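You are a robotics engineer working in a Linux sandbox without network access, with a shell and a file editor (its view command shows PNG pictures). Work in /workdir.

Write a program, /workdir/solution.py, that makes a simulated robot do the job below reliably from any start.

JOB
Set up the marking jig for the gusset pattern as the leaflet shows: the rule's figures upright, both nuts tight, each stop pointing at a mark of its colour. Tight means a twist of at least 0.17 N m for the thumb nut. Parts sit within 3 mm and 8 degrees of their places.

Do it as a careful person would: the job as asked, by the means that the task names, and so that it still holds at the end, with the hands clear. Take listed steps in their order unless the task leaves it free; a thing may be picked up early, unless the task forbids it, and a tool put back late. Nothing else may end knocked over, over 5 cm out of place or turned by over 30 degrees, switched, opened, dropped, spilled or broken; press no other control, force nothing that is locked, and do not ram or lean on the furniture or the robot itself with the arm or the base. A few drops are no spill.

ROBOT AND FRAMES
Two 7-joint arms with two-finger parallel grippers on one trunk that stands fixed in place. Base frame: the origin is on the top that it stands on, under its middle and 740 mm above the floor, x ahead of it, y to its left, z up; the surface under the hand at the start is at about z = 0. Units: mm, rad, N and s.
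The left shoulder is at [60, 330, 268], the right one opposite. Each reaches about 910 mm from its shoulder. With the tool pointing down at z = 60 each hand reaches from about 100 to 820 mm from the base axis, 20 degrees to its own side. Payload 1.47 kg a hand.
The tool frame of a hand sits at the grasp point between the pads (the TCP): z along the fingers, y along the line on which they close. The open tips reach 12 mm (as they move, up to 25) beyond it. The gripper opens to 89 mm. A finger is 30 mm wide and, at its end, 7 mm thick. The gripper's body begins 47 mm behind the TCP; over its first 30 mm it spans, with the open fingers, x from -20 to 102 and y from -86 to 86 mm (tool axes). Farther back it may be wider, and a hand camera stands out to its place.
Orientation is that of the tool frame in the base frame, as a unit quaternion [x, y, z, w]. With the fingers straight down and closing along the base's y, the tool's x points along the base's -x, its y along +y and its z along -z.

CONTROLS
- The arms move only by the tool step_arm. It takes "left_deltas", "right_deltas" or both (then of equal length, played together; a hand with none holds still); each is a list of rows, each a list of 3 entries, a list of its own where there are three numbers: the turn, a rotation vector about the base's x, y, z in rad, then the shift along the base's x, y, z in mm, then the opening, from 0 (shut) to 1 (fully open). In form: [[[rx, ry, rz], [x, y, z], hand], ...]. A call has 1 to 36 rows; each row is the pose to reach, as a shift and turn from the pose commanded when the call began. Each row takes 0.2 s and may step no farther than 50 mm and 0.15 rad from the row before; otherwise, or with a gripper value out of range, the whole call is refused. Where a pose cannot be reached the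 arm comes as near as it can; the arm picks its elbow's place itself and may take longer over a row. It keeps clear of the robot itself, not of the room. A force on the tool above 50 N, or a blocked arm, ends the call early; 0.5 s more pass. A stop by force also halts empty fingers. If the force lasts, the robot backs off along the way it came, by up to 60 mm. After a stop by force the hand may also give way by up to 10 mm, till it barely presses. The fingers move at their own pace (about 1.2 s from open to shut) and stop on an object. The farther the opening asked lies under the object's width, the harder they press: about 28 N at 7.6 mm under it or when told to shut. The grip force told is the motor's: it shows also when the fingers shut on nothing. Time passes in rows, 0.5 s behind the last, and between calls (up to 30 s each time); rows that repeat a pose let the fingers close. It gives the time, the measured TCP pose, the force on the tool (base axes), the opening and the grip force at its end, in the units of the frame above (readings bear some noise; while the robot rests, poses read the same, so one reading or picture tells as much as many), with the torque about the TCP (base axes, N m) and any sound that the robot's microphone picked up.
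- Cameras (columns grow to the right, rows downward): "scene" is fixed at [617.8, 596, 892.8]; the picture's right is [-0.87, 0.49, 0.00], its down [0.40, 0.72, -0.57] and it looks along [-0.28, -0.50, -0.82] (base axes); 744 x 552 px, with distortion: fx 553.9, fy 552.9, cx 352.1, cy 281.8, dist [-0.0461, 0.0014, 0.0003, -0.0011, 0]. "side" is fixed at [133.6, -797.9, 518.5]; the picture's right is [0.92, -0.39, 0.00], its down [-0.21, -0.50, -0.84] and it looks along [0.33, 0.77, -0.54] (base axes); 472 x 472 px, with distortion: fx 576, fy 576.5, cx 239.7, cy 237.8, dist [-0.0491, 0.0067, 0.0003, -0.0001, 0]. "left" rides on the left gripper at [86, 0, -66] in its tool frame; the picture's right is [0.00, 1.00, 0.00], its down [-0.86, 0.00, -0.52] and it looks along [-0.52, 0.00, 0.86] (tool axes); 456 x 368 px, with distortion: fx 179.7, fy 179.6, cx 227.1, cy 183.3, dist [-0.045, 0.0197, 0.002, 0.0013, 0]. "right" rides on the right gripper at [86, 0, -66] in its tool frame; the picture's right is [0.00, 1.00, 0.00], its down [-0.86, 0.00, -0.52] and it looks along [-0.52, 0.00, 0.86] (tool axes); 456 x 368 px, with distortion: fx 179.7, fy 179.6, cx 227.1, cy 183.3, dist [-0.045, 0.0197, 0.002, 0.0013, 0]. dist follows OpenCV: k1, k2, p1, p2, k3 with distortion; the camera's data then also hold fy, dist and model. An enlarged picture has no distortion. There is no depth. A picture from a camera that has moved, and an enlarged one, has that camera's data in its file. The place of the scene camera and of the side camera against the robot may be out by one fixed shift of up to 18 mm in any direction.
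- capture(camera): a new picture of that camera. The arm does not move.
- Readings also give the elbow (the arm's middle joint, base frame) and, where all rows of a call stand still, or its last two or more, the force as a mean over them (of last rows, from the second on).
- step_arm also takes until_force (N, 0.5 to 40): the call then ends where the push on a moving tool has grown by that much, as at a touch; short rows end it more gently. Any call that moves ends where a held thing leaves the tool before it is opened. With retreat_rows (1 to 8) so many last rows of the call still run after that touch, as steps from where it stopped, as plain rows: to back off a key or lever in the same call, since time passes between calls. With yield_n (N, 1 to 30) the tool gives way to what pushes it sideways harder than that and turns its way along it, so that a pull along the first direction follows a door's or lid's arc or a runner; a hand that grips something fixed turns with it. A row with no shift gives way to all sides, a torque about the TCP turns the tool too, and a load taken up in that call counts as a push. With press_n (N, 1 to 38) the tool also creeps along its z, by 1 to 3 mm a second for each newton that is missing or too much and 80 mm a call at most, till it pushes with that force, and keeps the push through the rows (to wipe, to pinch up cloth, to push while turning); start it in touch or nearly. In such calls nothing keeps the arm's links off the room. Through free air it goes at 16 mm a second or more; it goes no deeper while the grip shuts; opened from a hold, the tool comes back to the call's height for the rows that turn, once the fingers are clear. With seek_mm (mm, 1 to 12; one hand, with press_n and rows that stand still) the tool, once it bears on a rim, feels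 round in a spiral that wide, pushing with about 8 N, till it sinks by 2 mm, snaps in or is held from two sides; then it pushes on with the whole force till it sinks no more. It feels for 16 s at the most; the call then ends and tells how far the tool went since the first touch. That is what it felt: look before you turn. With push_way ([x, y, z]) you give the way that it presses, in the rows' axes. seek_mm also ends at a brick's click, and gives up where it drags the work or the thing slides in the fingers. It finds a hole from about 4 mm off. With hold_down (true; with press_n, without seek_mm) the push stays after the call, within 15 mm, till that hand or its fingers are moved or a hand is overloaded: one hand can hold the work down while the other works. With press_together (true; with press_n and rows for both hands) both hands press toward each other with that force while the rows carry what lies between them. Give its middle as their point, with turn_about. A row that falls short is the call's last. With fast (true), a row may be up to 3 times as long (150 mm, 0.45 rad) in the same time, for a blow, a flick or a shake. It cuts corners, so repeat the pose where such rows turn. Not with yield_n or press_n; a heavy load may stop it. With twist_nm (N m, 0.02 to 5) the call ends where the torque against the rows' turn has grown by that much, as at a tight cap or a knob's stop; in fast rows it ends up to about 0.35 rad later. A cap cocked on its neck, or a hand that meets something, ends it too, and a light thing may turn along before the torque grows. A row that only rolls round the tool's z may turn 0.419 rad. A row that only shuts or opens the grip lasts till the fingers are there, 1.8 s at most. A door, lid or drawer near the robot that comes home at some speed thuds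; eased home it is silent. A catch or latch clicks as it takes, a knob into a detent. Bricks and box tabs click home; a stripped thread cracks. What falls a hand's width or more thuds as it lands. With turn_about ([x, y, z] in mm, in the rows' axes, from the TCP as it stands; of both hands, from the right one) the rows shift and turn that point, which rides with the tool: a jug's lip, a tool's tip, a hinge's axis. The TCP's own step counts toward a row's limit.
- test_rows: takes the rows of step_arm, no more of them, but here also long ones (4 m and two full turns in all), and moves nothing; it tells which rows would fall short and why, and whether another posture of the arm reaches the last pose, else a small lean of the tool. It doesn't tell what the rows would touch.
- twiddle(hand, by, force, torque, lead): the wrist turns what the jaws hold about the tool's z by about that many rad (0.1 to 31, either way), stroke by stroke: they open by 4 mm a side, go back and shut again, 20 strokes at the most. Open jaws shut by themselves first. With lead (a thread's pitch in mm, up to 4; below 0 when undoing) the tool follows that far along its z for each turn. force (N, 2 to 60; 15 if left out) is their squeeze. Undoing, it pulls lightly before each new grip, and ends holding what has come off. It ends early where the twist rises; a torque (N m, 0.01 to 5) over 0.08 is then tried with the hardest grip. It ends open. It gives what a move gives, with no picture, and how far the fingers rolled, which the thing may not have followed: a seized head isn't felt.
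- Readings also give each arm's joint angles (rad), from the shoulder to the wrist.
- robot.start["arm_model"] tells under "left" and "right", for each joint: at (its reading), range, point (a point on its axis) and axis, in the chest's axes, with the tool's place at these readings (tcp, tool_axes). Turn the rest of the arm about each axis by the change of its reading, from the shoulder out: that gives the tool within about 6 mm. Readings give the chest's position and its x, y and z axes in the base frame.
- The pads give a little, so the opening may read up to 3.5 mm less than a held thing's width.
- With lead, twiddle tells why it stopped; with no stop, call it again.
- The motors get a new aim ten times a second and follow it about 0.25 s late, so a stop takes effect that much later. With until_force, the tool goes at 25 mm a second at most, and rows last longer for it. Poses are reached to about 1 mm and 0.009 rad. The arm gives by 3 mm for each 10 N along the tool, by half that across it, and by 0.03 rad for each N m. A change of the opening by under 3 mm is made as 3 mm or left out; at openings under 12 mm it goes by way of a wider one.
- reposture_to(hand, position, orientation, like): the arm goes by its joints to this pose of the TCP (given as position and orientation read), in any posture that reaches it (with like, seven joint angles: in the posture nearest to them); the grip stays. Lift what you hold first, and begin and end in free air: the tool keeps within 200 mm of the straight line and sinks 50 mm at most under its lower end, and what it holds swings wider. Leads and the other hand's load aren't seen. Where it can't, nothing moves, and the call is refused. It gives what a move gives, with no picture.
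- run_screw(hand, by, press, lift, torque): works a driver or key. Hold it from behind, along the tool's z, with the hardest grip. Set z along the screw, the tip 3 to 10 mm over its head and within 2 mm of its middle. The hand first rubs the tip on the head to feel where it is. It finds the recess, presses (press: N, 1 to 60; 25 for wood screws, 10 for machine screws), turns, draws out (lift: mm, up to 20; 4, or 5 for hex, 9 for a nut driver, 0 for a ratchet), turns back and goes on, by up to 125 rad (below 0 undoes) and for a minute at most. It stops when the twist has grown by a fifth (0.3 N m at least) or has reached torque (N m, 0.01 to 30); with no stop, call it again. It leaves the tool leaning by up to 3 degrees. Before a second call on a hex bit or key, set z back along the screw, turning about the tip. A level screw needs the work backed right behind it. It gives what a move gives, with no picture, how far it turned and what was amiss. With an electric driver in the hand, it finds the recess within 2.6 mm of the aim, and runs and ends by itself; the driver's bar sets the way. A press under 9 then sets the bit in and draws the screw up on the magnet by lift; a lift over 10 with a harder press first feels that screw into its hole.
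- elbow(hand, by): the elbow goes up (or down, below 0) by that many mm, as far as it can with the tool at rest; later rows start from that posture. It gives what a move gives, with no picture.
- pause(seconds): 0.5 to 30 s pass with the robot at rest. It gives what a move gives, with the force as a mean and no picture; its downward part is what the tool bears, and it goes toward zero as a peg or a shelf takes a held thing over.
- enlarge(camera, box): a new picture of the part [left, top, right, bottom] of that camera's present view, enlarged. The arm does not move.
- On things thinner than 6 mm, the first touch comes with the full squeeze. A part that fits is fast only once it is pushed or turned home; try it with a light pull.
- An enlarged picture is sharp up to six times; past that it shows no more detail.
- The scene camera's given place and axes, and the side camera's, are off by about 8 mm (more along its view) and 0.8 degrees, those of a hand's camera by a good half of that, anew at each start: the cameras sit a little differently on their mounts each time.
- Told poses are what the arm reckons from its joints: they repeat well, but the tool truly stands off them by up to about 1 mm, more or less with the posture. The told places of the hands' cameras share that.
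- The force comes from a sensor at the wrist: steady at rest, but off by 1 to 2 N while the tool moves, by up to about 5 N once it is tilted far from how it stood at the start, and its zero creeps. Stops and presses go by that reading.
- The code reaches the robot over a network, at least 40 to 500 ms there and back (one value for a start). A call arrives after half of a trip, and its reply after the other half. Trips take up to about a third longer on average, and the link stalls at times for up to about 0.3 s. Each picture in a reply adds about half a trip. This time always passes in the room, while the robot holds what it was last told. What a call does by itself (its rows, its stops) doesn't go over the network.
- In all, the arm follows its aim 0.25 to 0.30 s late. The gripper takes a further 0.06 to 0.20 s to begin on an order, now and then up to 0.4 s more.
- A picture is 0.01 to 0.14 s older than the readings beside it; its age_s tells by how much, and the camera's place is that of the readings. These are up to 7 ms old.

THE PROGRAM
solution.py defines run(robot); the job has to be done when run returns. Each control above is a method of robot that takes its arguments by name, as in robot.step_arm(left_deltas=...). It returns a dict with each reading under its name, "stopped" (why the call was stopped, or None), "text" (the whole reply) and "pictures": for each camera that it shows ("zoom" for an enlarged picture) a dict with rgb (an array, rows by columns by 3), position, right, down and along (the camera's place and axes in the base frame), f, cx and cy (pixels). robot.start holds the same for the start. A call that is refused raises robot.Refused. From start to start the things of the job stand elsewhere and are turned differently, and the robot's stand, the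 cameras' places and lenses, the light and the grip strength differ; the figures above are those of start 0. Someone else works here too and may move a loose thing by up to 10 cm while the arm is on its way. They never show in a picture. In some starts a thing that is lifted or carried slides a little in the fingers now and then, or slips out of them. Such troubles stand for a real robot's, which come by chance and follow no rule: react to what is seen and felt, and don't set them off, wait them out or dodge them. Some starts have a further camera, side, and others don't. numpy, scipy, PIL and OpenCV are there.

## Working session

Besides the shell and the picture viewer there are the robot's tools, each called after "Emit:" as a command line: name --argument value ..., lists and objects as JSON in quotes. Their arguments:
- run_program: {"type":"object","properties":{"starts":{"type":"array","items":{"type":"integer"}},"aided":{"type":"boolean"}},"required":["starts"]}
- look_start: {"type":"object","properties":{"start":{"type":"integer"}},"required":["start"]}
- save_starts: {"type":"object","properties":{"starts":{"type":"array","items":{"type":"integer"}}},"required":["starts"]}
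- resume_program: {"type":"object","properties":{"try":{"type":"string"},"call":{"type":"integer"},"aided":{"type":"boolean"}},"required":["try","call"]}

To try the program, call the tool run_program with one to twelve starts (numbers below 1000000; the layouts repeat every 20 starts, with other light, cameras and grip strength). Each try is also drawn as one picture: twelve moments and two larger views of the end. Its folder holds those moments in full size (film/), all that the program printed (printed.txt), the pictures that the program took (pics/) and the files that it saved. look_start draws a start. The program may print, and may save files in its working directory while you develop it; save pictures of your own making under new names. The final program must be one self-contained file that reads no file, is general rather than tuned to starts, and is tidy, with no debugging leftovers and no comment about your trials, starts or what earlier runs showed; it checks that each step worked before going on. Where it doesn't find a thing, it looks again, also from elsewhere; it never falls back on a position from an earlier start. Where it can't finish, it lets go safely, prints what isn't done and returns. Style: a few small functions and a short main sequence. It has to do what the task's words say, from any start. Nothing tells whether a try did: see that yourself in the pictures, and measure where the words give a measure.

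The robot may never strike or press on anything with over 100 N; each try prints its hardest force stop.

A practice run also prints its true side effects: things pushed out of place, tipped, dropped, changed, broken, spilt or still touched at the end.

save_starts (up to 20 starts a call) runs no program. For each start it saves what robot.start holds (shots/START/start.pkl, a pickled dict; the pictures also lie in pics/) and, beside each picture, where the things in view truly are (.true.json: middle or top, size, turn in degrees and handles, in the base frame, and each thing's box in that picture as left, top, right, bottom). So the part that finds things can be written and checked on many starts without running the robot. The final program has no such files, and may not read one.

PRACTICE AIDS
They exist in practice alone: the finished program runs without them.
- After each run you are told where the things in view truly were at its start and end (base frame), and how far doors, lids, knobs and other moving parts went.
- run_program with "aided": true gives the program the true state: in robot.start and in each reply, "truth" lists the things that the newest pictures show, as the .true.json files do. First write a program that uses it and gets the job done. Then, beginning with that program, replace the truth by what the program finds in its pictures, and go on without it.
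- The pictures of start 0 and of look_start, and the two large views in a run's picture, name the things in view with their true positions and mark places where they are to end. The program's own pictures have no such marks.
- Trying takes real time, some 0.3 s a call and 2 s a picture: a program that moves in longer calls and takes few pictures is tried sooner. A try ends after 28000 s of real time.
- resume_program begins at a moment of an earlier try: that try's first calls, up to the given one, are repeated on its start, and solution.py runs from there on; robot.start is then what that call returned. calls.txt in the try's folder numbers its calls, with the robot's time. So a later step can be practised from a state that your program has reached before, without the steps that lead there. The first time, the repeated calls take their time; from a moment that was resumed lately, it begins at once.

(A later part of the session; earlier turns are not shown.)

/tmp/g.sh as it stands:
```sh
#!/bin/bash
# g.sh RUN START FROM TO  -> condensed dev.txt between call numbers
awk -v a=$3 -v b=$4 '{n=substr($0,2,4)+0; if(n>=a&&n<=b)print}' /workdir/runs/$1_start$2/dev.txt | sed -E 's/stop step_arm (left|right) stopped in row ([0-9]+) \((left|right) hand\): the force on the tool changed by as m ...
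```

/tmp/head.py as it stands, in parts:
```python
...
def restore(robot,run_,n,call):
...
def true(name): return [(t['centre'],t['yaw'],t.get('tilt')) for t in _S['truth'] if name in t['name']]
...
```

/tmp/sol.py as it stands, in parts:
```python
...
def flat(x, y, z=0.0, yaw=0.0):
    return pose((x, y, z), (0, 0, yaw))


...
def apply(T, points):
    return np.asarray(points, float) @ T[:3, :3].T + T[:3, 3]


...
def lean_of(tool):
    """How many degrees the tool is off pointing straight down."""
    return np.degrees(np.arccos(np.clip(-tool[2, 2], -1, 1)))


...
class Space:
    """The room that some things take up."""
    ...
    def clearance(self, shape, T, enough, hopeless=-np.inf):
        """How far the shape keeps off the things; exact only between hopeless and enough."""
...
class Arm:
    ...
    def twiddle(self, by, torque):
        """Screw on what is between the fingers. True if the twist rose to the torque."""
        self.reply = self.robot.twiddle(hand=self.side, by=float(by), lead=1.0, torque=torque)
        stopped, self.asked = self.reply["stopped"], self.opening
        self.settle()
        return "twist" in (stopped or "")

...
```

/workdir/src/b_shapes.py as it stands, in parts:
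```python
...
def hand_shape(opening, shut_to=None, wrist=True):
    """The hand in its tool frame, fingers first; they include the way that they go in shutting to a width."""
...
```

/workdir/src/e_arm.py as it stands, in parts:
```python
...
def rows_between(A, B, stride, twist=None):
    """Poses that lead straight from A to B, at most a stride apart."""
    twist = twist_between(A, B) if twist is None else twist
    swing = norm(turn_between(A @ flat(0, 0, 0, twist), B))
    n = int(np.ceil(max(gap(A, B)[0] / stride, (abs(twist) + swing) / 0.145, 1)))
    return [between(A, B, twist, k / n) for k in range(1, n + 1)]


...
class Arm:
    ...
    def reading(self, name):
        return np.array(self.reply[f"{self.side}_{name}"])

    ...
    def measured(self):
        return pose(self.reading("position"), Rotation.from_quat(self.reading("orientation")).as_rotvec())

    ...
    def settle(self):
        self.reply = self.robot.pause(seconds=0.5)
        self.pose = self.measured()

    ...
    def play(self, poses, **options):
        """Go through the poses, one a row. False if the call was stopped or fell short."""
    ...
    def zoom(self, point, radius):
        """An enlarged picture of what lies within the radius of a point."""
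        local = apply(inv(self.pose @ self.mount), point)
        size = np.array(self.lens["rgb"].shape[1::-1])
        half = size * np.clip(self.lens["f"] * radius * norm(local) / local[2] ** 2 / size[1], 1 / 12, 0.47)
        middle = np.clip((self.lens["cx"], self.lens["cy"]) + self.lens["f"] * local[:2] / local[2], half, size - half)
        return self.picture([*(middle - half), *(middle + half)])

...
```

View /tmp/m.png

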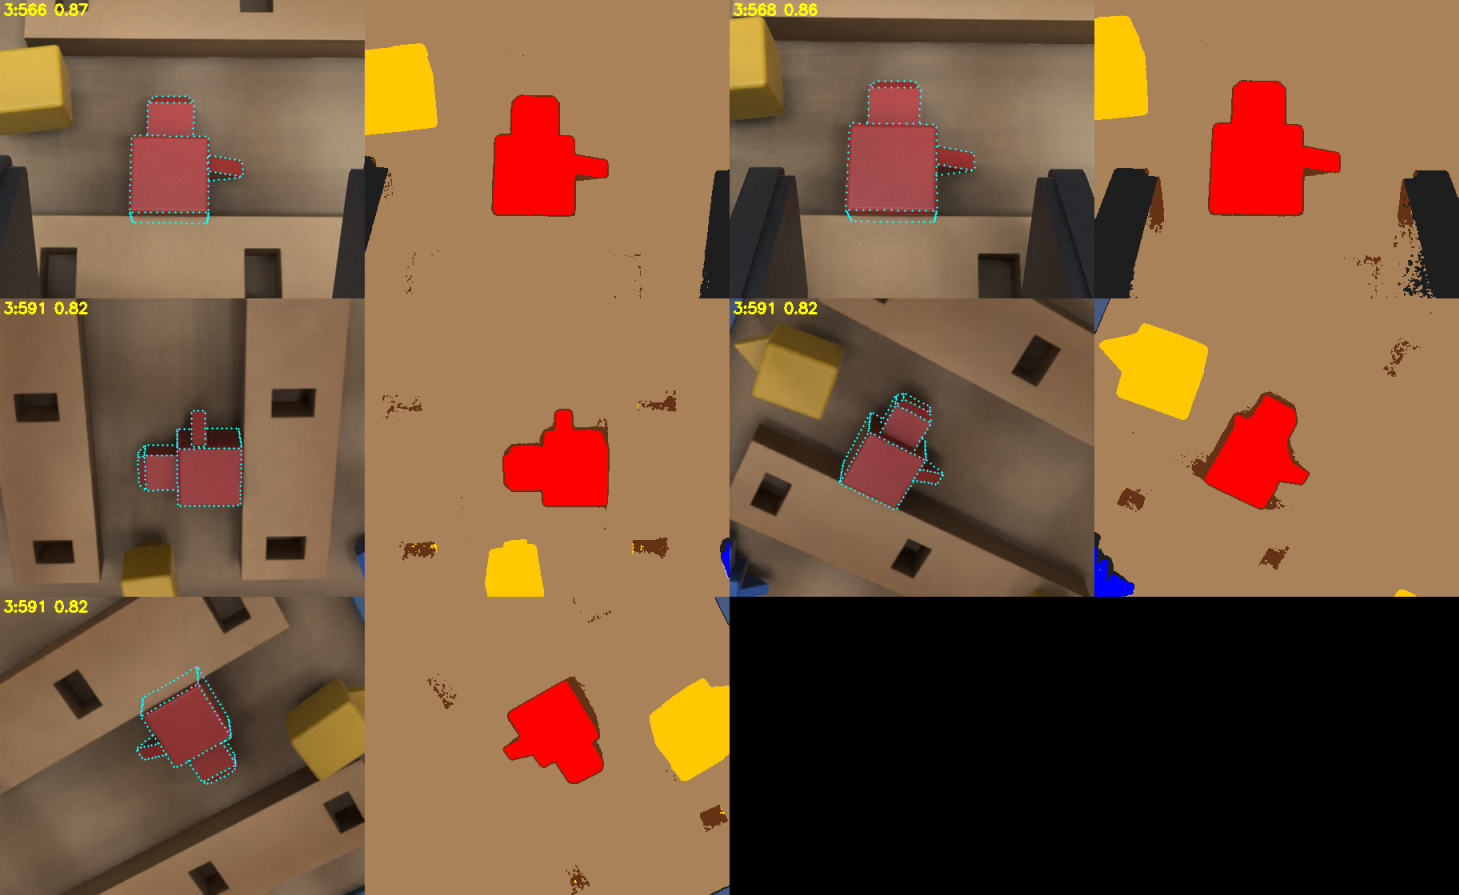

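```bash
cd /workdir; /tmp/g.sh 016 3 733 745;  /tmp/g.sh 016 3 872 882; /tmp/g.sh 016 3 908 970
```

```text
[733 1536] locate red stop at [425. -36. 15.] m0.83 [425.9 -29.3 15.3] yaw139.0 up90.0 1.1s | err [0.8 0.5 0.3] tyaw -14.0 tt 90
[733 1536] searched; missing [] leaflet [578. 198. 0.] yaw0.0 up0.0 trays ['[338. 541.3 0. ] yaw-0.2 up0.0', '[3.635e+02 -8.970e+01 3.000e-01] yaw10.7 up0.1']
[735 1536] LEG red stop right from [425.9 -29.3 15.3] yaw139.0 up90.0 w28.5/40 gc2.6 lean30>30 str 0.0 0.0 tight 1.9 0.0 REST [282. 85.6 7.8] yaw60.0 up90.0 33.4s
[738 1573] see red stop m0.94 d[-0.4 -0.4 0.2] a0.2 [425.4 -29.7 15.5] yaw-167.5 up90.2 | err [0.4 0.2 0.5] tyaw -14.0 tt 90
[740 1577] see red stop m0.94 d[-0. -0.2 -0.1] a0.2 [425.4 -29.8 15.4] yaw-174.1 up90.4 | err [0.4 -0. 0.4] tyaw -14.0 tt 90
[742 1583] grip 20.5 -> 22.9 17.3N F[3.2 0.4 3.3] at [420.9 -35.2 42.4] q[0.2 0.7 0.5 1.7 -0.1 1.3 0.5]
[742 1583] TROUBLE in take the fingers missed the red stop
[743 1584] grip 39.5 -> 39.6 0.0N F[0.8 0.3 0. ] at [420.9 -35.2 42.4] q[0.2 0.7 0.5 1.7 -0.1 1.3 0.5]
[873 1856] LEG red stop left from [425. -31.2 15.8] yaw-72.7 up90.0 w28.5/40 gc2.6 lean50>40 str 0.8 0.1 tight 1.9 1.8 REST [284. 84.5 12. ] yaw0.0 up0.0 11.9s
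[876 1862] see red stop m0.83 d[1.1 -1. 0.2] a0.1 [426.1 -32.2 16. ] yaw70.4 up90.0 | err [2.1 -0.3 1. ] tyaw -75.0 tt 90
[878 1866] see red stop m0.82 d[0.1 -0.2 -0.6] a0.1 [426.3 -32.4 15.4] yaw79.5 up90.0 | err [2.2 -0.5 0.4] tyaw -75.0 tt 90
[880 1871] grip 20.5 -> 21.1 22.0N F[-1.7 1.7 2.5] at [409.4 -39.9 40.3] q[-1. -0.9 2. 2.3 -0.3 0.2 1.8]
[880 1871] TROUBLE in take the fingers missed the red stop
[881 1872] grip 39.5 -> 40.0 0.1N F[-1.2 1.5 -1. ] at [409.4 -39.9 40.3] q[-1. -0.9 2. 2.3 -0.3 0.2 1.8]
[909 1922] LEG red stop left from [428.9 -34.9 15.5] yaw176.5 up90.0 w28.5/40 gc2.6 lean50>40 str 0.6 0.1 tight 0.3 1.8 REST [284. 84.5 12. ] yaw0.0 up0.0 5.8s
[912 1928] see red stop m0.85 d[1.6 -1.4 0.2] a0.1 [430.6 -36.3 15.7] yaw41.6 up90.0 | err [2. -0.7 0.7] tyaw -75.0 tt 90
[914 1932] see red stop m0.82 d[-0. -0.1 -0.3] a0.1 [430.5 -36.4 15.4] yaw32.1 up89.9 | err [2. -0.8 0.4] tyaw -75.0 tt 90
[916 1938] grip 20.5 -> 20.9 0.0N F[-1.2 1.9 -1.1] at [414.5 -45.5 40.3] q[-1. -0.9 2.1 2.3 -0.3 0.3 1.8]
[916 1938] TROUBLE in take the fingers missed the red stop
[917 1939] grip 39.5 -> 40.0 0.1N F[-1. 2. -1.] at [414.5 -45.5 40.3] q[-1. -0.9 2.1 2.3 -0.3 0.3 1.8]
[925 1954] elbow right q[-0.3 -0.5 -0.5 2.3 -0.2 1.3 0.2] [-34.9 -323.1 550. ]
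[937 1968] locate red stop at [428. -42. 15.] m0.85 [435.5 -37.9 15.5] yaw178.8 up90.0 0.9s | err [0.4 0.6 0.5] tyaw -75.0 tt 90
[937 1968] searched; missing [] leaflet [578. 198. 0.] yaw0.0 up0.0 trays ['[338. 541.3 0. ] yaw-0.2 up0.0', '[3.616e+02 -9.010e+01 3.000e-01] yaw11.0 up0.1']
[943 1986] elbow left q[-0.3 -0.5 -0.5 2.3 -0.2 1.3 0.2] [-36.1 325.9 550.1]
[945 1986] LEG red stop left from [435.5 -37.9 15.5] yaw178.8 up90.0 w19.5/30 gc1.7 lean40>50 str 0.4 0.1 tight 0.3 0.0 REST [284. 84.5 12. ] yaw0.0 up0.0 3.8s
[948 1992] see red stop m0.89 d[1.3 -0.9 0. ] a0.5 [436.8 -38.8 15.5] yaw28.0 up89.8 | err [1.7 -0.4 0.5] tyaw -75.0 tt 90
[950 1996] see red stop m0.92 d[0.2 -0.1 -0.8] a0.2 [437.1 -38.9 14.7] yaw45.7 up89.8 | err [1.9 -0.5 -0.3] tyaw -75.0 tt 90
[952 2002] grip 11.5 -> 20.0 27.6N F[-1.2 1.1 -0.4] at [414.9 -46.7 44. ] q[-1.2 -0.7 2.2 2.2 -0.3 0.4 1.8]
[956 2009] see red stop m0.88 d[-0.2 -0.5 0.7] a0.5 [281.5 83.2 47.4] yaw-0.2 up0.6 | err [-0.6 -0.3 1.3] tyaw 0.0 tt 1
[958 2011] see red stop m0.75 d[0.6 -0.1 -0. ] a0.3 [284.7 84.7 18.7] yaw-0.3 up0.5 | err [-0.3 -0.8 0.5] tyaw 0.0 tt 0
[960 2012] see red stop m0.71 d[-0.3 0. -0.1] a1.5 [284.4 84.6 17.8] yaw0.3 up1.4 | err [-0.7 0.1 0.7] tyaw 1.0 tt 1
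[961 2014] touch r6 [312.9, 84.2, 35.6] [0.6, 4.0, 2.2] 
[962 2016] feel short 3.6 at [312.9 84.2 35.7] F[0.6 3.5 2. ]
[963 2017] grip 30.5 -> 30.8 0.1N F[0.6 3.5 1.9] at [312.9 84.2 35.7] q[-2.1 -0.7 2.5 1.9 0.7 1.6 0. ]
[966 2020] see red stop m0.98 d[0.2 -0.7 0.6] a0.5 [284.2 83.8 12.6] yaw0.2 up0.5 | err [0.2 0.3 0.5] tyaw 0.0 tt 0
[966 2020] TROUBLE in put_in_place the red stop could not be fitted
```

```bash
cd /workdir; grep -n "STROKES\|TROUBLE\|PLACED" runs/016_start1/dev.txt | cut -c1-200; /tmp/g.sh 016 1 200 520 | grep -v "stroke 2" | tail -60
```

```text
35:[ 144    250] TROUBLE in go the left hand was stopped on its way
53:[ 182    316] PLACED rule off 0.6
66:[ 205    354] PLACED nut off 0.4
67:[ 206    354] STROKES left 2.62
90:[ 264    619] TROUBLE in tighten the nut is not where it was expected
[200 347] touch r10 [173.7, -22.3, 61.6] [-0.6, -0.3, 0.5] 
[201 349] feel short 2.1 at [173.7 -22.3 61.6] F[-0.1 -0.1 0.2]
[202 350] grip 35.0 -> 34.5 0.0N F[0. -0.2 -0.2] at [173.7 -22.3 61.6] q[0.7 -0. 0.5 2.6 0. 0.6 -1.5]
[205 354] see nut m0.82 d[-0.3 -0.1 0.1] a0.1 [172.1 -23. 29.3] yaw23.3 up0.0 | err [-0.9 0. 0.3] tyaw -84.0 tt 0
[205 354] PLACED nut off 0.4
[206 354] STROKES left 2.62
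[209 361] see nut m0.82 d[0.2 0. 0. ] a0.0 [172.7 -22.8 29.2] yaw23.4 up0.0 | err [-0.3 0.2 0.2] tyaw -84.0 tt 0
[211 366] see nut m0.86 d[0.1 -0.1 0. ] a0.0 [172.7 -22.9 29.2] yaw23.4 up0.0 | err [-0.3 0.1 0.2] tyaw -84.0 tt 0
[256 595] stop twiddle left the twist at the wrist rose to the torque asked for [171.4, -18.2, 51.7] [-0.1, 0.1, 0.1] 
[259 613] stop twiddle left the twist at the wrist rose to the torque asked for [171.5, -18.5, 51.0] [-0.2, 0.2, 0.2] 
[260 614] stroke 0.7 True z51.0
[261 615] grip 36.0 -> 36.0 0.1N F[-0.2 0.3 0.1] at [171.5 -18.5 51. ] q[0.7 0. 0.6 2.6 -0. 0.5 1.3]
[264 619] see nut m0.46 d[0. -0. 2.5] a0.0 [172.5 -22.9 25.8] yaw23.4 up0.1 | err [0.5 -4.9 2.7] tyaw -97.0 tt 0
[264 619] TROUBLE in tighten the nut is not where it was expected
```

```bash
cd /workdir; sed -n '205,222p' runs/016_start1/calls.txt | cut -c1-260; /tmp/g.sh 016 1 206 264 | grep stroke | tr '\n' ' '; cat /tmp/x.py
```

```text
205 354.6 s enlarge
206 355.1 s test_rows
207 355.4 s test_rows
208 361.1 s step_arm
209 361.4 s enlarge
210 365.6 s step_arm
211 365.9 s enlarge
212 369.9 s step_arm
213 370.9 s step_arm
214 379.4 s twiddle
215 380.6 s pause
216 385.2 s step_arm
217 394.1 s twiddle
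218 395.4 s pause
219 400.1 s step_arm
220 408.9 s twiddle
221 410.2 s pause
222 414.9 s step_arm
[215 381] stroke 2.6 False z49.9 [218 395] stroke 2.6 False z50.7 [221 410] stroke 2.6 False z51.9 [224 425] stroke 2.6 False z51.8 [227 440] stroke 2.6 False z51.6 [230 454] stroke 2.6 False z51.4 [233 469] stroke 2.6 False z52.0 [236 484] stroke 2.6 False z52.2 [239 498] stroke 2.6 False z52.5 [242 513] stroke 2.6 False z51.7 [245 528] stroke 2.6 False z51.7 [248 542] stroke 2.6 False z52.5 [251 557] stroke 2.6 False z51.0 [254 572] stroke 2.6 False z51.4 [257 596] stroke 2.6 True z51.7 [260 614] stroke 0.7 True z51.0 def experiment(robot):
    b=restore(robot,'016',5,366); arm=b.arms[0]; part=b.loose(PATTERN)[0]
    T0=arm.pose
    def grasp(z):
        arm.zoom(part.centre,150); c,yaw,_=true('pattern')[0]; part.pose=flat(c[0],c[1],z,np.radians(yaw))
        return min((part.pose@w[0].pose for w in ways_to_hold(PATTERN)),key=lambda T:gap(T,arm.pose)[1])
    G=grasp(21); arm.feel(lifted(G,-1.5),2.5,4); arm.grip(56.5); arm.part,arm.hold=part,inv(arm.pose)@part.pose
    arm.feel(lifted(arm.pose,45))
    go(b,arm,flat(240,30,40,np.radians(-90))@inv(arm.hold)); arm.feel(lifted(arm.pose,-45),2,4); print('down',arm.pose[2,3]); let_go(arm,69)
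    part.pose=flat(240,30,0,np.radians(-90)); G0=grasp(0)
    for lean,ask,press in ((0,55,0),(0,55,1.5),(25,55,0),(25,55,1),(45,55,0),(45,55,1),(45,52,0.5),(58,55,0),(58,55,1),(58,52,0.5)):
        grasp(0); G=min((part.pose@w[0].pose for w in ways_to_hold(PATTERN)),key=lambda T:gap(T,G0)[1])
        G=G@pose((0,0,21.7))@pose(turn=(0,np.radians(lean),0))@pose((15 if lean else 0,0,-21.7))
        low=apply(G,[(x,0,21) for x in(-15,15)])[:,2].min(); G=lifted(G,-low)
        arm.asked=63; arm.play(rows_between(arm.pose,lifted(G,25),10)); arm.feel(lifted(G,-3),1.5,3); z=arm.pose[2,3]-G[2,3]
        if press: arm.play([lifted(arm.pose,-press)])
        arm.grip(ask); arm.settle()
        print(lean,ask,press,G[2,0].round(2),z.round(1),(arm.pose[2,3]-G[2,3]).round(1),arm.opening,arm.reading('gripper_force'),arm.reading('contact_force'))
        arm.feel(lifted(arm.pose,10),5,30); arm.zoom(part.centre,50); print('  up',arm.opening,arm.reading('gripper_force'),true('pattern'))
        arm.feel(lifted(arm.pose,-10)); arm.grip(69); arm.feel(lifted(arm.pose,35))
```

View /workdir/runs/016_start1/film.png

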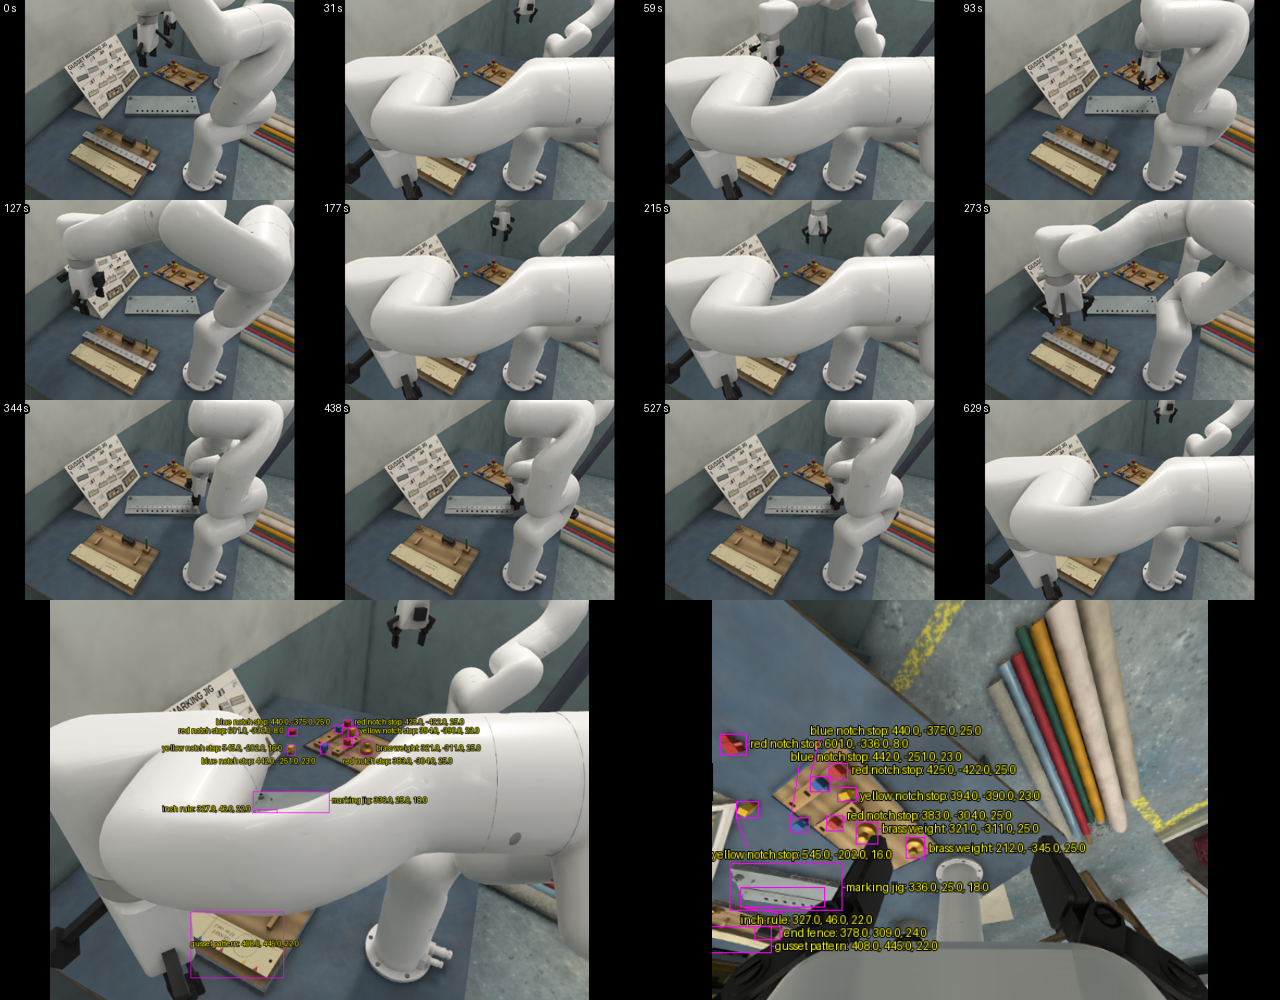

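```bash
cd /workdir; cat > /tmp/x.py <<'E'
def experiment(robot):
    b=restore(robot,'016',1,212); arm=b.arms[0]
    start=arm.pose; print(start.round(2), arm.reading('joint angles').round(2))
    sp=Space(b.stand[1:])
    print('clear',[round(sp.clearance(hand_shape(34),start@flat(0,0,0,a),60),1) for a in np.linspace(0,2.62,9)])
    arm.asked=35
    for k in range(4):
        ok=arm.play(rows_between(arm.pose,start,5)); print('back',ok,arm.measured()[:3,3].round(1),arm.reading('joint angles').round(2),arm.reading('elbow'))
        r=arm.robot.twiddle(hand='left',by=2.62,lead=1.0,torque=0.2); arm.reply=r; arm.asked=arm.opening
        if k==0: print(r['text'])
        print(' tw',arm.measured()[:3,3].round(1),arm.reading('joint angles').round(2),arm.reading('contact_force'),arm.reading('elbow'))
        arm.settle(); print(' st',arm.measured()[:3,3].round(1),lean_of(arm.pose).round(2))
        arm.zoom(apply(arm.pose,(0,0,25)),120); print('   ',true('jig'),true('nut'))
    arm.play(rows_between(arm.pose,start,5))
    for T in rows_between(start,start@flat(0,0,0,2.62),5,2.62)[1::2]:
        arm.play(rows_between(arm.pose,T,5)); print('roll',arm.measured()[:3,3].round(1),arm.reading('joint angles').round(2),arm.reading('contact_force'))
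E
cat /tmp/head.py /tmp/x.py > solution.py
```

```text
(no output)
```

Emit:
resume_program --try "016_start1" --call 212 --aided true

```text
start 1: the program ran to its end; ended at 445 s after 28 calls; force stops 0; side effects: none; picture: runs/021_start1/film.png
truly, at the start (base frame, mm): marking jig middle [336.0, 23.0, 18.0], turned 24.0 degrees; gusset pattern middle [408.0, 445.0, 22.0], turned -5.0 degrees; inch rule middle [402.0, 367.0, 23.0], turned -5.0 degrees; end fence middle [378.0, 309.0, 24.0], turned -95.0 degrees; short pencil middle [288.0, 316.0, 61.0], turned -95.0 degrees; try square middle [239.0, -220.0, 17.0], turned -123.0 degrees; brass weight middle [212.0, -345.0, 25.0], turned -108.0 degrees; brass weight middle [321.0, -311.0, 25.0], turned -49.0 degrees; red notch stop middle [383.0, -304.0, 25.0], turned -108.0 degrees; yellow notch stop middle [545.0, -202.0, 16.0], turned 175.0 degrees; red notch stop middle [425.0, -422.0, 25.0], turned -108.0 degrees; blue notch stop middle [442.0, -251.0, 23.0], turned -23.0 degrees; red notch stop middle [601.0, -336.0, 8.0], turned -66.0 degrees; yellow notch stop middle [394.0, -390.0, 23.0], turned -34.0 degrees; blue notch stop middle [440.0, -375.0, 25.0], turned -108.0 degrees; thumb nut middle [482.0, 298.0, 15.0], turned 41.0 degrees
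truly, at the end (base frame, mm): marking jig middle [336.0, 23.0, 18.0], turned 23.0 degrees; gusset pattern middle [408.0, 445.0, 22.0], turned -5.0 degrees; inch rule middle [327.0, 44.0, 22.0], turned 23.0 degrees; end fence middle [378.0, 309.0, 24.0], turned -95.0 degrees; short pencil middle [288.0, 316.0, 61.0], turned -95.0 degrees; try square middle [239.0, -220.0, 17.0], turned -123.0 degrees; brass weight middle [212.0, -345.0, 25.0], turned -108.0 degrees; brass weight middle [321.0, -311.0, 25.0], turned -49.0 degrees; red notch stop middle [383.0, -304.0, 25.0], turned -108.0 degrees; yellow notch stop middle [545.0, -202.0, 16.0], turned 175.0 degrees; red notch stop middle [425.0, -422.0, 25.0], turned -108.0 degrees; blue notch stop middle [442.0, -251.0, 23.0], turned -23.0 degrees; red notch stop middle [601.0, -336.0, 8.0], turned -66.0 degrees; yellow notch stop middle [394.0, -390.0, 23.0], turned -34.0 degrees; blue notch stop middle [440.0, -375.0, 25.0], turned -108.0 degrees; thumb nut middle [173.0, -23.0, 34.0], turned 35.0 degrees
_width: 35.5
left_gripper_force: 0.0
left_joint angles: [0.077, 0.065, 1.173, 2.602, -0.134, 0.517, -1.103]
left_elbow: [95.1, 279.0, 558.9]
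right_position: [290.1, -600.2, 279.7]
right_orientation: [0.907, -0.421, 0.0, 0.0]
right_contact_force: [-0.2, -0.2, 0.1]
right_mean force: [-0.1, -0.13, 0.12]
right_moment: [0.03, -0.03, 0.01]
right_width: 88.8
right_gripper_force: 0.1
right_joint angles: [0.361, -0.803, -0.901, 2.255, -0.602, 1.478, 0.574]
right_elbow: [-102.0, -434.9, 495.0]
chest position: [0.1, -0.1, 268.1]
chest axes: [[1.0, 0.0, 0.0], [0.0, 1.0, 0.0], [0.0, 0.0, 1.0]]
fingers rolled: 2.618
strokes: 2
 tw [172.5 -24.1  52.5] [ 0.08  0.06  1.17  2.6  -0.13  0.52 -1.1 ] [-0.3  0.1 -0.1] [ 95.1 279.  558.9]
 st [172.5 -24.1  52.5] 0.36
    [([336.0, 23.0, 18.0], 23.0, 0)] [([173.0, -23.0, 36.0], 125.0, 0)]
back True [172.7 -22.4  51.6] [ 0.32  0.04  0.94  2.61 -0.07  0.51  1.47] [ 87.  277.2 560. ]
 tw [171.7 -23.2  51.3] [ 0.36  0.04  0.9   2.61 -0.08  0.51 -1.14] [-0.5  0.1  0. ] [ 87.  276.  559.2]
 st [171.7 -23.2  51.3] 0.46
    [([336.0, 23.0, 18.0], 23.0, 0)] [([173.0, -23.0, 35.0], -24.0, 0)]
back True [173.2 -21.8  51.4] [ 0.49  0.04  0.77  2.61 -0.06  0.51  1.46] [ 85.  274.9 560. ]
 tw [171.5 -23.   51.1] [ 0.4   0.04  0.86  2.61 -0.07  0.51 -1.15] [-0.3  0.1  0. ] [ 86.9 276.  559. ]
 st [171.5 -23.   51.2] 0.16
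    [([336.0, 23.0, 18.0], 23.0, 0)] [([173.0, -23.0, 35.0], -174.0, 0)]
back True [173.3 -22.1  51.4] [ 0.52  0.03  0.73  2.61 -0.05  0.51  1.46] [ 85.  275.1 559.9]
 tw [171.6 -23.2  50.8] [ 0.44  0.04  0.82  2.61 -0.06  0.51 -1.16] [-0.2  0.4  0.1] [ 87.  275.  558.9]
 st [171.6 -23.2  50.8] 0.0
    [([336.0, 23.0, 18.0], 23.0, 0)] [([173.0, -23.0, 34.0], 35.0, 0)]
roll [173.  -22.2  51.7] [ 0.54  0.03  0.72  2.61 -0.04  0.52  1.17] [-0.2  0.1  0. ]
roll [173.1 -22.1  51.6] [ 0.53  0.03  0.72  2.61 -0.04  0.51  0.9 ] [-0.2  0.1  0. ]
roll [173.2 -22.1  51.6] [ 0.52  0.03  0.73  2.61 -0.05  0.51  0.62] [-0.3  0.1  0.1]
roll [173.1 -22.1  51.5] [ 0.52  0.03  0.74  2.61 -0.05  0.51  0.35] [-0.2  0.1  0.1]
roll [173.  -22.2  51.4] [ 0.51  0.04  0.75  2.61 -0.05  0.51  0.08] [-0.2  0.   0.1]
roll [173.  -21.6  51.9] [ 0.5   0.03  0.76  2.61 -0.05  0.52 -0.2 ] [ 0.   0.2 -0.1]
roll [173.2 -21.8  52. ] [ 0.49  0.03  0.76  2.61 -0.05  0.52 -0.48] [-0.3  0.1  0.1]
roll [173.1 -22.   52. ] [ 0.48  0.03  0.77  2.61 -0.06  0.51 -0.75] [-0.3  0.  -0.1]
roll [172.9 -22.1  51.9] [ 0.48  0.03  0.78  2.61 -0.06  0.51 -1.03] [-0.4  0.1  0.2]
```

```bash
cd /workdir; head -30 runs/021_start1/printed.txt | cut -c1-250; /tmp/g.sh 016 1 186 206
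```

```text
[[ 9.900e-01  1.500e-01  0.000e+00  1.729e+02]
 [ 1.500e-01 -9.900e-01  0.000e+00 -2.200e+01]
 [ 0.000e+00 -0.000e+00 -1.000e+00  5.160e+01]
 [ 0.000e+00  0.000e+00  0.000e+00  1.000e+00]] [ 0.06  0.07  1.19  2.61 -0.13  0.52  1.52]
clear [np.float64(33.6), np.float64(33.6), np.float64(34.1), np.float64(36.0), np.float64(25.8), np.float64(24.8), np.float64(24.3), np.float64(28.8), np.float64(38.9)]
back True [172.9 -22.   51.6] [ 0.06  0.07  1.19  2.61 -0.13  0.52  1.52] [ 95.9 279.1 559. ]
time_s: 381.9
left_position: [172.5, -24.1, 52.5]
left_orientation: [-0.33, 0.944, -0.001, 0.003]
left_contact_force: [-0.3, 0.1, -0.1]
left_mean force: [-0.66, -0.17, -0.6]
left_moment: [-0.02, -0.05, 0.01]
left_width: 35.5
left_gripper_force: 0.0
left_joint angles: [0.077, 0.065, 1.173, 2.602, -0.134, 0.517, -1.103]
left_elbow: [95.1, 279.0, 558.9]
right_position: [290.1, -600.2, 279.7]
right_orientation: [0.907, -0.421, 0.0, 0.0]
right_contact_force: [-0.2, -0.2, 0.1]
right_mean force: [-0.1, -0.13, 0.12]
right_moment: [0.03, -0.03, 0.01]
right_width: 88.8
right_gripper_force: 0.1
right_joint angles: [0.361, -0.803, -0.901, 2.255, -0.602, 1.478, 0.574]
right_elbow: [-102.0, -434.9, 495.0]
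chest position: [0.1, -0.1, 268.1]
chest axes: [[1.0, 0.0, 0.0], [0.0, 1.0, 0.0], [0.0, 0.0, 1.0]]
fingers rolled: 2.618
strokes: 2
 tw [172.5 -24.1  52.5] [ 0.08  0.06  1.17  2.6  -0.13  0.52 -1.1 ] [-0.3  0.1 -0.1] [ 95.1 279.  558.9]
[187 322] see nut m0.92 d[0. -0.2 0.1] a0.2 [481.1 297.4 8.5] yaw149.0 up11.1 | err [0.5 -0.6 0.3] tyaw 41.0 tt 11
[189 326] see nut m0.93 d[0.2 -0.1 0.3] a0.6 [481.3 297.4 8.9] yaw148.5 up11.1 | err [0.6 -0.7 0.7] tyaw 41.0 tt 11
[191 332] grip 16.0 -> 24.0 21.9N F[-0.8 0.1 2.1] at [487.3 297.1 39.5] q[0.1 0.3 -0. 2.2 0. 0.8 -0.5]
[195 341] see nut m0.88 d[-0.7 -0.3 -0.5] a0.5 [171.1 -23.6 59.2] yaw23.3 up0.8 | err [-1. -0.6 0.2] tyaw -84.0 tt 4
[196 341] jig d[0.1 0.1 0.1] a0.05
[198 343] see nut m0.89 d[-0. -0. 0.] a0.4 [172.4 -22.7 41.4] yaw23.3 up0.1 | err [-0.6 -0.7 0.4] tyaw -84.0 tt 4
[199 343] jig d[-0.1 -0.1 0.1] a0.02
[200 347] touch r10 [173.7, -22.3, 61.6] [-0.6, -0.3, 0.5] 
[201 349] feel short 2.1 at [173.7 -22.3 61.6] F[-0.1 -0.1 0.2]
[202 350] grip 35.0 -> 34.5 0.0N F[0. -0.2 -0.2] at [173.7 -22.3 61.6] q[0.7 -0. 0.5 2.6 0. 0.6 -1.5]
[205 354] see nut m0.82 d[-0.3 -0.1 0.1] a0.1 [172.1 -23. 29.3] yaw23.3 up0.0 | err [-0.9 0. 0.3] tyaw -84.0 tt 0
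[205 354] PLACED nut off 0.4
[206 354] STROKES left 2.62
```

```bash
cd /workdir; for n in 2 4 7 14; do echo == $n; grep -n "LEG weight.*SEAT" runs/016_start$n/dev.txt | cut -d: -f1 | while read l; do sed -n "$l,$((l+15))p" runs/016_start$n/dev.txt | awk '/PLACED/{print;exit}{print}' | sed -E 's/stop step_arm (left|right) stopped in row ([0-9]+) \((left|right) hand\): the force on the tool changed by as much as was asked; the commanded pose now ?l?i? ?/touch r\2 /; s/ +/ /g; s/\[ /[/g' | grep -v "jig d" | sed -n '1p;5,20p' | cut -c1-170; done; done
```

```text
== 2
[748 1440] LEG weight left from [315.2 -269. 7.3] yaw89.8 up0.0 w19.2/30 gc-0.0 lean0>0 str 0.1 0.1 tight 0.3 0.0 SEAT [419.6 136.4 21.6] yaw64.7 up0.2 3.7s
[759 1463] see weight m0.85 d[-0.1 0.5 0.4] a0.3 [418.6 136.6 47.3] yaw65.0 up0.7 | err [0.7 -0.3 0.5] tyaw 49.0 ttilt 0
[762 1464] see weight m0.87 d[-0. 0. -0.2] a0.4 [421. 136.6 27.5] yaw64.9 up0.5 | err [1.1 0.7 -0.3] tyaw 49.0 ttilt 0
[764 1467] touch r6 [421.5, 135.1, 69.3] [0.1, 0.4, -2.5] 
[765 1468] feel short 1.6 at [421.9 135.1 69.6] F[0.4 0.6 -2.4]
[766 1469] grip 30.2 -> 30.0 0.0N F[0.1 0.4 -0.3] at [421.9 135.1 69.6] q[-0. 0.1 0.5 2.4 -0.1 0.6 -1.4]
[769 1473] see weight m0.87 d[1.3 -0.8 0.1] a0.7 [422.3 135.5 21.6] yaw64.8 up0.6 | err [0.1 -0.5 -0.2] tyaw 49.0 ttilt 0
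[769 1473] PLACED weight off 1.6
[771 1473] LEG weight left from [235.7 -322. 7.2] yaw-165.5 up0.0 w19.2/30 gc-0.0 lean10>10 str 0.0 0.7 tight 0.3 0.0 SEAT [246.3 218.4 21.9] yaw154.8 up0.2 3.2s
[782 1497] see weight m0.83 d[-0.3 -0.4 -0.1] a0.5 [246.1 218.2 47. ] yaw154.6 up0.4 | err [-0. 0.2 0.1] tyaw -121.0 ttilt 0
[785 1499] see weight m0.87 d[0.2 -0.2 0.1] a0.4 [246.7 217.4 28. ] yaw154.7 up0.4 | err [0.6 -0.5 1.1] tyaw -121.0 ttilt 1
[788 1500] see weight m0.87 d[-0. -0. -0.1] a0.1 [246.1 218.4 27.4] yaw154.7 up0.5 | err [-0. -0.5 0.6] tyaw -121.0 ttilt 1
[790 1502] touch r5 [249.6, 217.6, 70.1] [0.1, 0.3, -2.4] 
[791 1503] feel short 2.4 at [249.7 217.5 70.3] F[0.2 0.4 -2.3]
[792 1504] grip 30.2 -> 30.0 0.1N F[-0.1 0.8 -0.3] at [249.7 217.5 70.3] q[0.3 -0.4 0.3 2.9 0.2 0.8 -0.1]
[795 1508] see weight m0.87 d[0.4 0.5 0. ] a0.8 [246.1 218.8 21.8] yaw154.8 up0.7 | err [-0. -0.3 -0. ] tyaw -121.0 ttilt 0
[795 1508] PLACED weight off 0.7
== 4
[701 1582] LEG weight right from [380. -401.5 6.4] yaw-104.5 up0.0 w19.2/30 gc-0.0 lean0>0 str 0.3 0.1 tight 0.3 0.0 SEAT [298.3 107.3 22. ] yaw-35.4 up0.0 3.1s
[712 1607] see weight m0.80 d[0.4 -0.2 1.4] a0.2 [298.7 107.9 47.8] yaw-35.3 up0.2 | err [0.8 0.9 -0.1] tyaw -39.0 ttilt 0
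[715 1611] see weight m0.85 d[0.1 -0. -0.4] a0.3 [298.1 107.9 26.5] yaw-35.3 up0.4 | err [1.2 0.8 -0.4] tyaw -39.0 ttilt 0
[718 1616] grip 30.2 -> 30.0 0.1N F[-0.8 -0.4 1.2] at [297.8 108.5 67.2] q[1.1 0.3 -0. 2.1 0. 0.7 -1.4]
[721 1620] see weight m0.86 d[0.3 0.4 0.1] a0.5 [298.8 108.7 21.4] yaw-35.6 up0.5 | err [0.9 0.6 -0.5] tyaw -39.0 ttilt 0
[721 1620] PLACED weight off 0.5
[729 1637] LEG weight left from [276. -422.9 6.5] yaw104.2 up0.0 w19.2/30 gc-0.0 lean20>20 str 0.1 0.1 tight 0.3 0.0 SEAT [279.8 -83.8 21.4] yaw159.4 up0.0 2.7s
[740 1663] see weight m0.74 d[-0. 0.2 -1. ] a0.6 [280.1 -83.6 45.8] yaw159.4 up0.9 | err [0.9 0.6 -1. ] tyaw 106.0 ttilt 0
[743 1666] see weight m0.79 d[0.5 0.2 0.7] a0.8 [280.3 -83.7 28.9] yaw159.8 up1.0 | err [1.5 0.2 0.1] tyaw 107.0 ttilt 1
[746 1671] grip 30.2 -> 30.0 0.0N F[0.6 -0.3 -0.8] at [273.9 -82.6 67.9] q[1.1 0.2 0. 2.4 -0.7 0.4 1.4]
[749 1675] see weight m0.92 d[0. -0. -0.2] a0.3 [280.2 -84.3 22.3] yaw159.5 up0.2 | err [1.2 0.6 0.5] tyaw 106.0 ttilt 0
[749 1675] PLACED weight off 0.2
== 7
[688 1503] LEG weight right from [433.9 -571.8 6.1] yaw61.3 up0.0 w19.2/30 gc-0.0 lean0>0 str 0.0 0.0 tight 0.3 0.0 SEAT [417.5 -146.5 21.7] yaw-176.2 up0.1 1.9s
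[699 1529] see weight m0.82 d[-0.3 -0.1 -0.2] a2.1 [417.2 -147. 45.6] yaw-176.4 up2.1 | err [-1.4 -0.2 -1.3] tyaw 73.0 ttilt 0
[702 1531] see weight m0.86 d[0.4 -0.2 0.6] a0.1 [417.9 -147.1 28.1] yaw-176.3 up0.4 | err [-1.2 -0.2 -1.7] tyaw 73.0 ttilt 2
[704 1534] touch r6 [419.4, -146.5, 69.5] [0.0, 0.0, -2.9] 
[705 1535] feel short 2.0 at [419.7 -146.4 69.8] F[0.2 0. -2.8]
[706 1537] grip 30.2 -> 30.0 0.0N F[0. -0.1 -0.5] at [419.7 -146.4 69.8] q[0.3 0.1 0.2 2.4 -0. 0.6 0.4]
[709 1540] see weight m0.90 d[1.5 0.5 -0.4] a0.5 [419.1 -146.2 21. ] yaw-176.1 up0.6 | err [-1. 0.6 -0.9] tyaw 73.0 ttilt 0
[709 1540] PLACED weight off 1.6
[711 1540] LEG weight right from [266.8 -596. 7. ] yaw-164.8 up0.0 w19.2/30 gc-0.0 lean10>10 str 0.0 0.2 tight 0.3 0.0 SEAT [228.2 -109.5 21.5] yaw-131.1 up0.1 2.1s
[722 1564] see weight m0.88 d[0.1 -0.2 0.2] a0.7 [228.7 -109.9 46.5] yaw-131.1 up0.6 | err [-0.4 -0. -0.3] tyaw 8.0 ttilt 0
[725 1566] see weight m0.89 d[0. -0.2 -0.3] a0.4 [228.7 -110. 27.1] yaw-131.1 up0.5 | err [-0.4 -0.1 -0.7] tyaw 8.0 ttilt 1
[728 1568] see weight m0.90 d[0. -0. -0.2] a0.4 [227.3 -109.6 27.4] yaw-131.1 up0.4 | err [-0.8 -0.7 -0.4] tyaw 8.0 ttilt 1
[731 1570] see weight m0.90 d[0.1 0.1 -0. ] a0.3 [229. -109.4 27.4] yaw-131.1 up0.7 | err [-0.2 -0.5 -0.4] tyaw 8.0 ttilt 1
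[734 1574] touch r5 [230.6, -105.4, 70.3] [0.3, -0.1, -2.6] 
[735 1575] feel short 2.4 at [230.7 -105.3 70.5] F[0.3 -0.1 -2.6]
[736 1576] grip 30.2 -> 30.0 0.2N F[0.2 0.1 -0.6] at [230.7 -105.3 70.5] q[0.6 -0.2 0.3 2.7 0.1 0.8 -0. ]
[739 1580] see weight m0.91 d[0.3 1.7 -0.3] a0.8 [228.4 -107.7 21.5] yaw-131.0 up0.9 | err [0.4 -0. -0.4] tyaw 8.0 ttilt 0
[842 1720] LEG weight right from [419.9 -145.6 21.7] yaw-101.1 up0.0 w19.2/30 gc-0.0 lean0>0 str 0.0 0.0 tight 0.3 0.0 SEAT [417.4 -145.8 21.7] yaw-161.1 up0.1 1.6s
[853 1745] see weight m0.83 d[0.1 -0.2 -0.3] a0.4 [417.7 -146.5 46.5] yaw-160.9 up0.5 | err [0.5 0.4 0.6] tyaw 13.0 ttilt 0
[856 1748] see weight m0.85 d[-0.1 -0.2 -0.4] a0.3 [417.4 -146.6 27.3] yaw-161.5 up0.3 | err [0.4 0.3 0.4] tyaw 12.0 ttilt 1
[858 1750] touch r5 [418.0, -146.4, 71.5] [-0.1, 0.2, -2.9] 
[859 1751] feel short 2.4 at [418.2 -146.2 71.7] F[-0.4 0.3 -2.8]
[860 1753] grip 30.2 -> 30.0 0.0N F[-0.3 0.1 -0.5] at [418.2 -146.2 71.7] q[0.2 0.1 0.3 2.5 -0. 0.6 0.2]
[863 1756] see weight m0.87 d[0.4 0.5 -0.2] a0.3 [418.1 -146.2 21.5] yaw-161.2 up0.3 | err [0.1 0.7 -0.3] tyaw 13.0 ttilt 0
[863 1756] PLACED weight off 0.7
== 14
[746 1659] LEG weight left from [368.4 -118.7 6.9] yaw46.7 up0.0 w19.2/30 gc-0.0 lean0>0 str 0.0 0.0 tight 0.3 0.0 SEAT [420.9 196.1 21.4] yaw70.3 up0.2 3.5s
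[757 1688] see weight m0.86 d[-0.5 -0.5 0.2] a0.4 [420.4 195.6 47.2] yaw70.1 up0.1 | err [-0.6 0.6 -0.6] tyaw -80.0 ttilt 0
[760 1691] see weight m0.88 d[-0.1 -0.1 -0.1] a0.3 [420.6 196.7 27.7] yaw70.1 up0.4 | err [-0.5 0.8 -0.1] tyaw -80.0 ttilt 0
[762 1695] touch r6 [422.3, 196.3, 70.0] [0.7, 0.2, -2.1] 
[763 1696] feel short 1.7 at [422.4 196.2 70.1] F[0.6 0.2 -2.2]
[764 1698] grip 30.2 -> 30.1 0.0N F[0.7 0.4 -0.1] at [422.4 196.2 70.1] q[0.3 0. 0.1 2.5 -0. 0.6 -1.5]
[767 1702] see weight m0.87 d[0.9 -0.5 0. ] a0.5 [421.7 195.9 21.9] yaw70.4 up0.4 | err [-0.4 0.9 0. ] tyaw -79.0 ttilt 0
[767 1702] PLACED weight off 1.1
[775 1721] LEG weight right from [296.8 -237.4 6. ] yaw-151.3 up0.0 w19.2/30 gc-0.0 lean10>10 str 0.5 0.1 tight 0.3 0.0 SEAT [228.4 211.9 22.4] yaw-19.6 up0.2 4.3s
[786 1748] see weight m0.83 d[0.3 0.1 1. ] a0.5 [228.8 210.9 47.3] yaw-19.2 up0.9 | err [1. -0.2 -0.6] tyaw -125.0 ttilt 0
[789 1751] see weight m0.86 d[-0.2 0.1 0.1] a0.1 [228.8 212.1 27.9] yaw-19.8 up0.5 | err [1. 0.1 -1. ] tyaw -126.0 ttilt 1
[792 1754] see weight m0.85 d[-0. 0. 0.] a0.1 [230. 211.6 27.4] yaw-19.7 up0.1 | err [1. -0.4 -0.5] tyaw -126.0 ttilt 1
[795 1758] grip 30.2 -> 30.1 0.1N F[0.2 0. 0.2] at [226.1 212.4 66.5] q[1. 0.6 0.4 1.8 -0.5 0.9 -1.1]
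[798 1763] see weight m0.89 d[-0.6 0.6 -0.2] a0.6 [229. 212. 21.2] yaw-19.8 up0.7 | err [1.1 -0.2 -0.6] tyaw -126.0 ttilt 0
[798 1763] PLACED weight off 0.8
```

```bash
cd /workdir; grep -n "TROUBLE" runs/016_start14/dev.txt | cut -c1-200; n=$(grep "does not go in" runs/016_start14/dev.txt | head -1 | cut -c2-5); /tmp/g.sh 016 14 $((n-50)) $((n+2))
```

```text
204:[ 490   1207] TROUBLE in deliver the red stop does not go in
[441 1129] LEG red stop left from [426.6 -135.7 20.6] yaw-92.1 up0.0 w15.6/27 gc0.3 lean0>0 str 0.0 0.0 tight 0.3 0.0 SEAT [456.4 113.8 19.7] yaw175.2 up0.1 1.5s
[444 1138] see red stop m0.97 d[-0.9 -0.1 0.2] a0.2 [425.7 -135.8 20.8] yaw-92.2 up0.2 | err [-0.8 0.3 -0.3] tyaw -92.0 tt 0
[446 1142] see red stop m0.96 d[-0.1 -0.1 -0.2] a0.2 [425.6 -135.9 20.6] yaw-92.3 up0.3 | err [-0.9 0.2 -0.5] tyaw -92.0 tt 0
[448 1148] grip 7.6 -> 16.0 22.8N F[0.2 0.3 0.4] at [431.7 -136.2 50.7] q[0.7 0.7 0.3 1.7 -0.2 0.9 1. ]
[452 1156] see red stop m0.77 d[-0.4 0.7 -0.9] a0.5 [456.2 114. 55.4] yaw175.4 up0.4 | err [-0.4 1.5 -1.8] tyaw 176.0 tt 1
[453 1156] jig d[-0.4 0.1 0.2] a0.05
[455 1159] see red stop m0.77 d[0. -0. 0.] a0.1 [455.7 114.5 38.1] yaw175.4 up0.2 | err [0. 2. -1.] tyaw 176.0 tt 0
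[456 1159] jig d[0.1 -0.1 -0.1] a0.05
[458 1161] see red stop m0.78 d[-0.1 -0. -0.2] a0.8 [456.1 113.5 37.9] yaw175.2 up0.6 | err [-0.5 2. -1.2] tyaw 175.0 tt 0
[459 1161] jig d[-0.3 -0. 0.1] a0.02
[460 1165] touch r8 [456.1, 106.0, 61.3] [-0.2, 0.4, 1.1] 
[461 1167] feel short 11.9 at [456.2 106. 61.3] F[-0.2 0.4 0.9]
[462 1168] touch r4 [456.8, 105.6, 61.6] [-0.1, 0.3, 1.1] 
[463 1170] feel short 11.9 at [456. 106.1 61.3] F[0. 0.5 0.7]
[464 1172] touch r5 [456.5, 106.1, 61.3] [0.5, 0.4, 1.0] 
[465 1173] feel short 11.9 at [456.5 106. 61.3] F[0.3 0.5 0.8]
[467 1175] see red stop m0.77 d[0. 0.1 0.2] a1.1 [455.7 114.5 44.3] yaw175.2 up1.6 | err [0.1 1.9 -1.7] tyaw 175.0 tt 1
[468 1175] jig d[0.1 0.1 0. ] a0.06
[470 1178] see red stop m0.78 d[0. -0. 0.] a0.2 [456. 114.5 37.6] yaw175.3 up0.3 | err [-0.6 2.1 -1.5] tyaw 176.0 tt 1
[471 1178] jig d[-0. 0. -0.1] a0.02
[472 1182] touch r9 [456.5, 107.7, 59.5] [-0.3, 0.9, 0.8] 
[473 1183] feel short 10.3 at [456.6 107.7 59.5] F[-0.1 0.8 0.5]
[474 1185] touch r3 [456.5, 107.6, 59.5] [-0.2, 0.5, 0.8] 
[475 1186] feel short 10.3 at [456.5 107.6 59.5] F[-0.2 0.5 0.6]
[476 1188] touch r4 [456.5, 107.6, 59.5] [0.0, 0.5, 1.0] 
[477 1189] feel short 10.3 at [456.5 107.6 59.5] F[0.1 0.4 0.8]
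[479 1191] see red stop m0.78 d[0. 0. -0.] a0.1 [456.2 113.7 43.7] yaw175.4 up0.1 | err [-0.5 2.2 -1.4] tyaw 176.0 tt 1
[480 1191] jig d[0.1 0.1 0.1] a0.05
[482 1194] see red stop m0.78 d[0. 0. -0.] a0.1 [455.6 114.4 37.9] yaw175.4 up0.5 | err [-0.1 1.9 -1.2] tyaw 176.0 tt 0
[483 1194] jig d[-0.3 -0. -0. ] a0.01
[484 1198] touch r8 [456.7, 107.5, 59.8] [0.3, 0.6, 0.7] 
[485 1200] feel short 10.8 at [456.5 107.2 60.1] F[0.9 2.6 1.1]
[486 1201] touch r4 [456.5, 107.2, 59.9] [0.3, 1.0, 0.8] 
[487 1203] feel short 10.7 at [456.4 107.1 60. ] F[0.9 2.5 0.9]
[488 1204] touch r5 [456.3, 107.3, 59.8] [0.0, 1.5, 1.3] 
[489 1206] feel short 10.6 at [456.3 107.1 59.9] F[0.8 2.8 1.3]
[490 1207] TROUBLE in deliver the red stop does not go in
```

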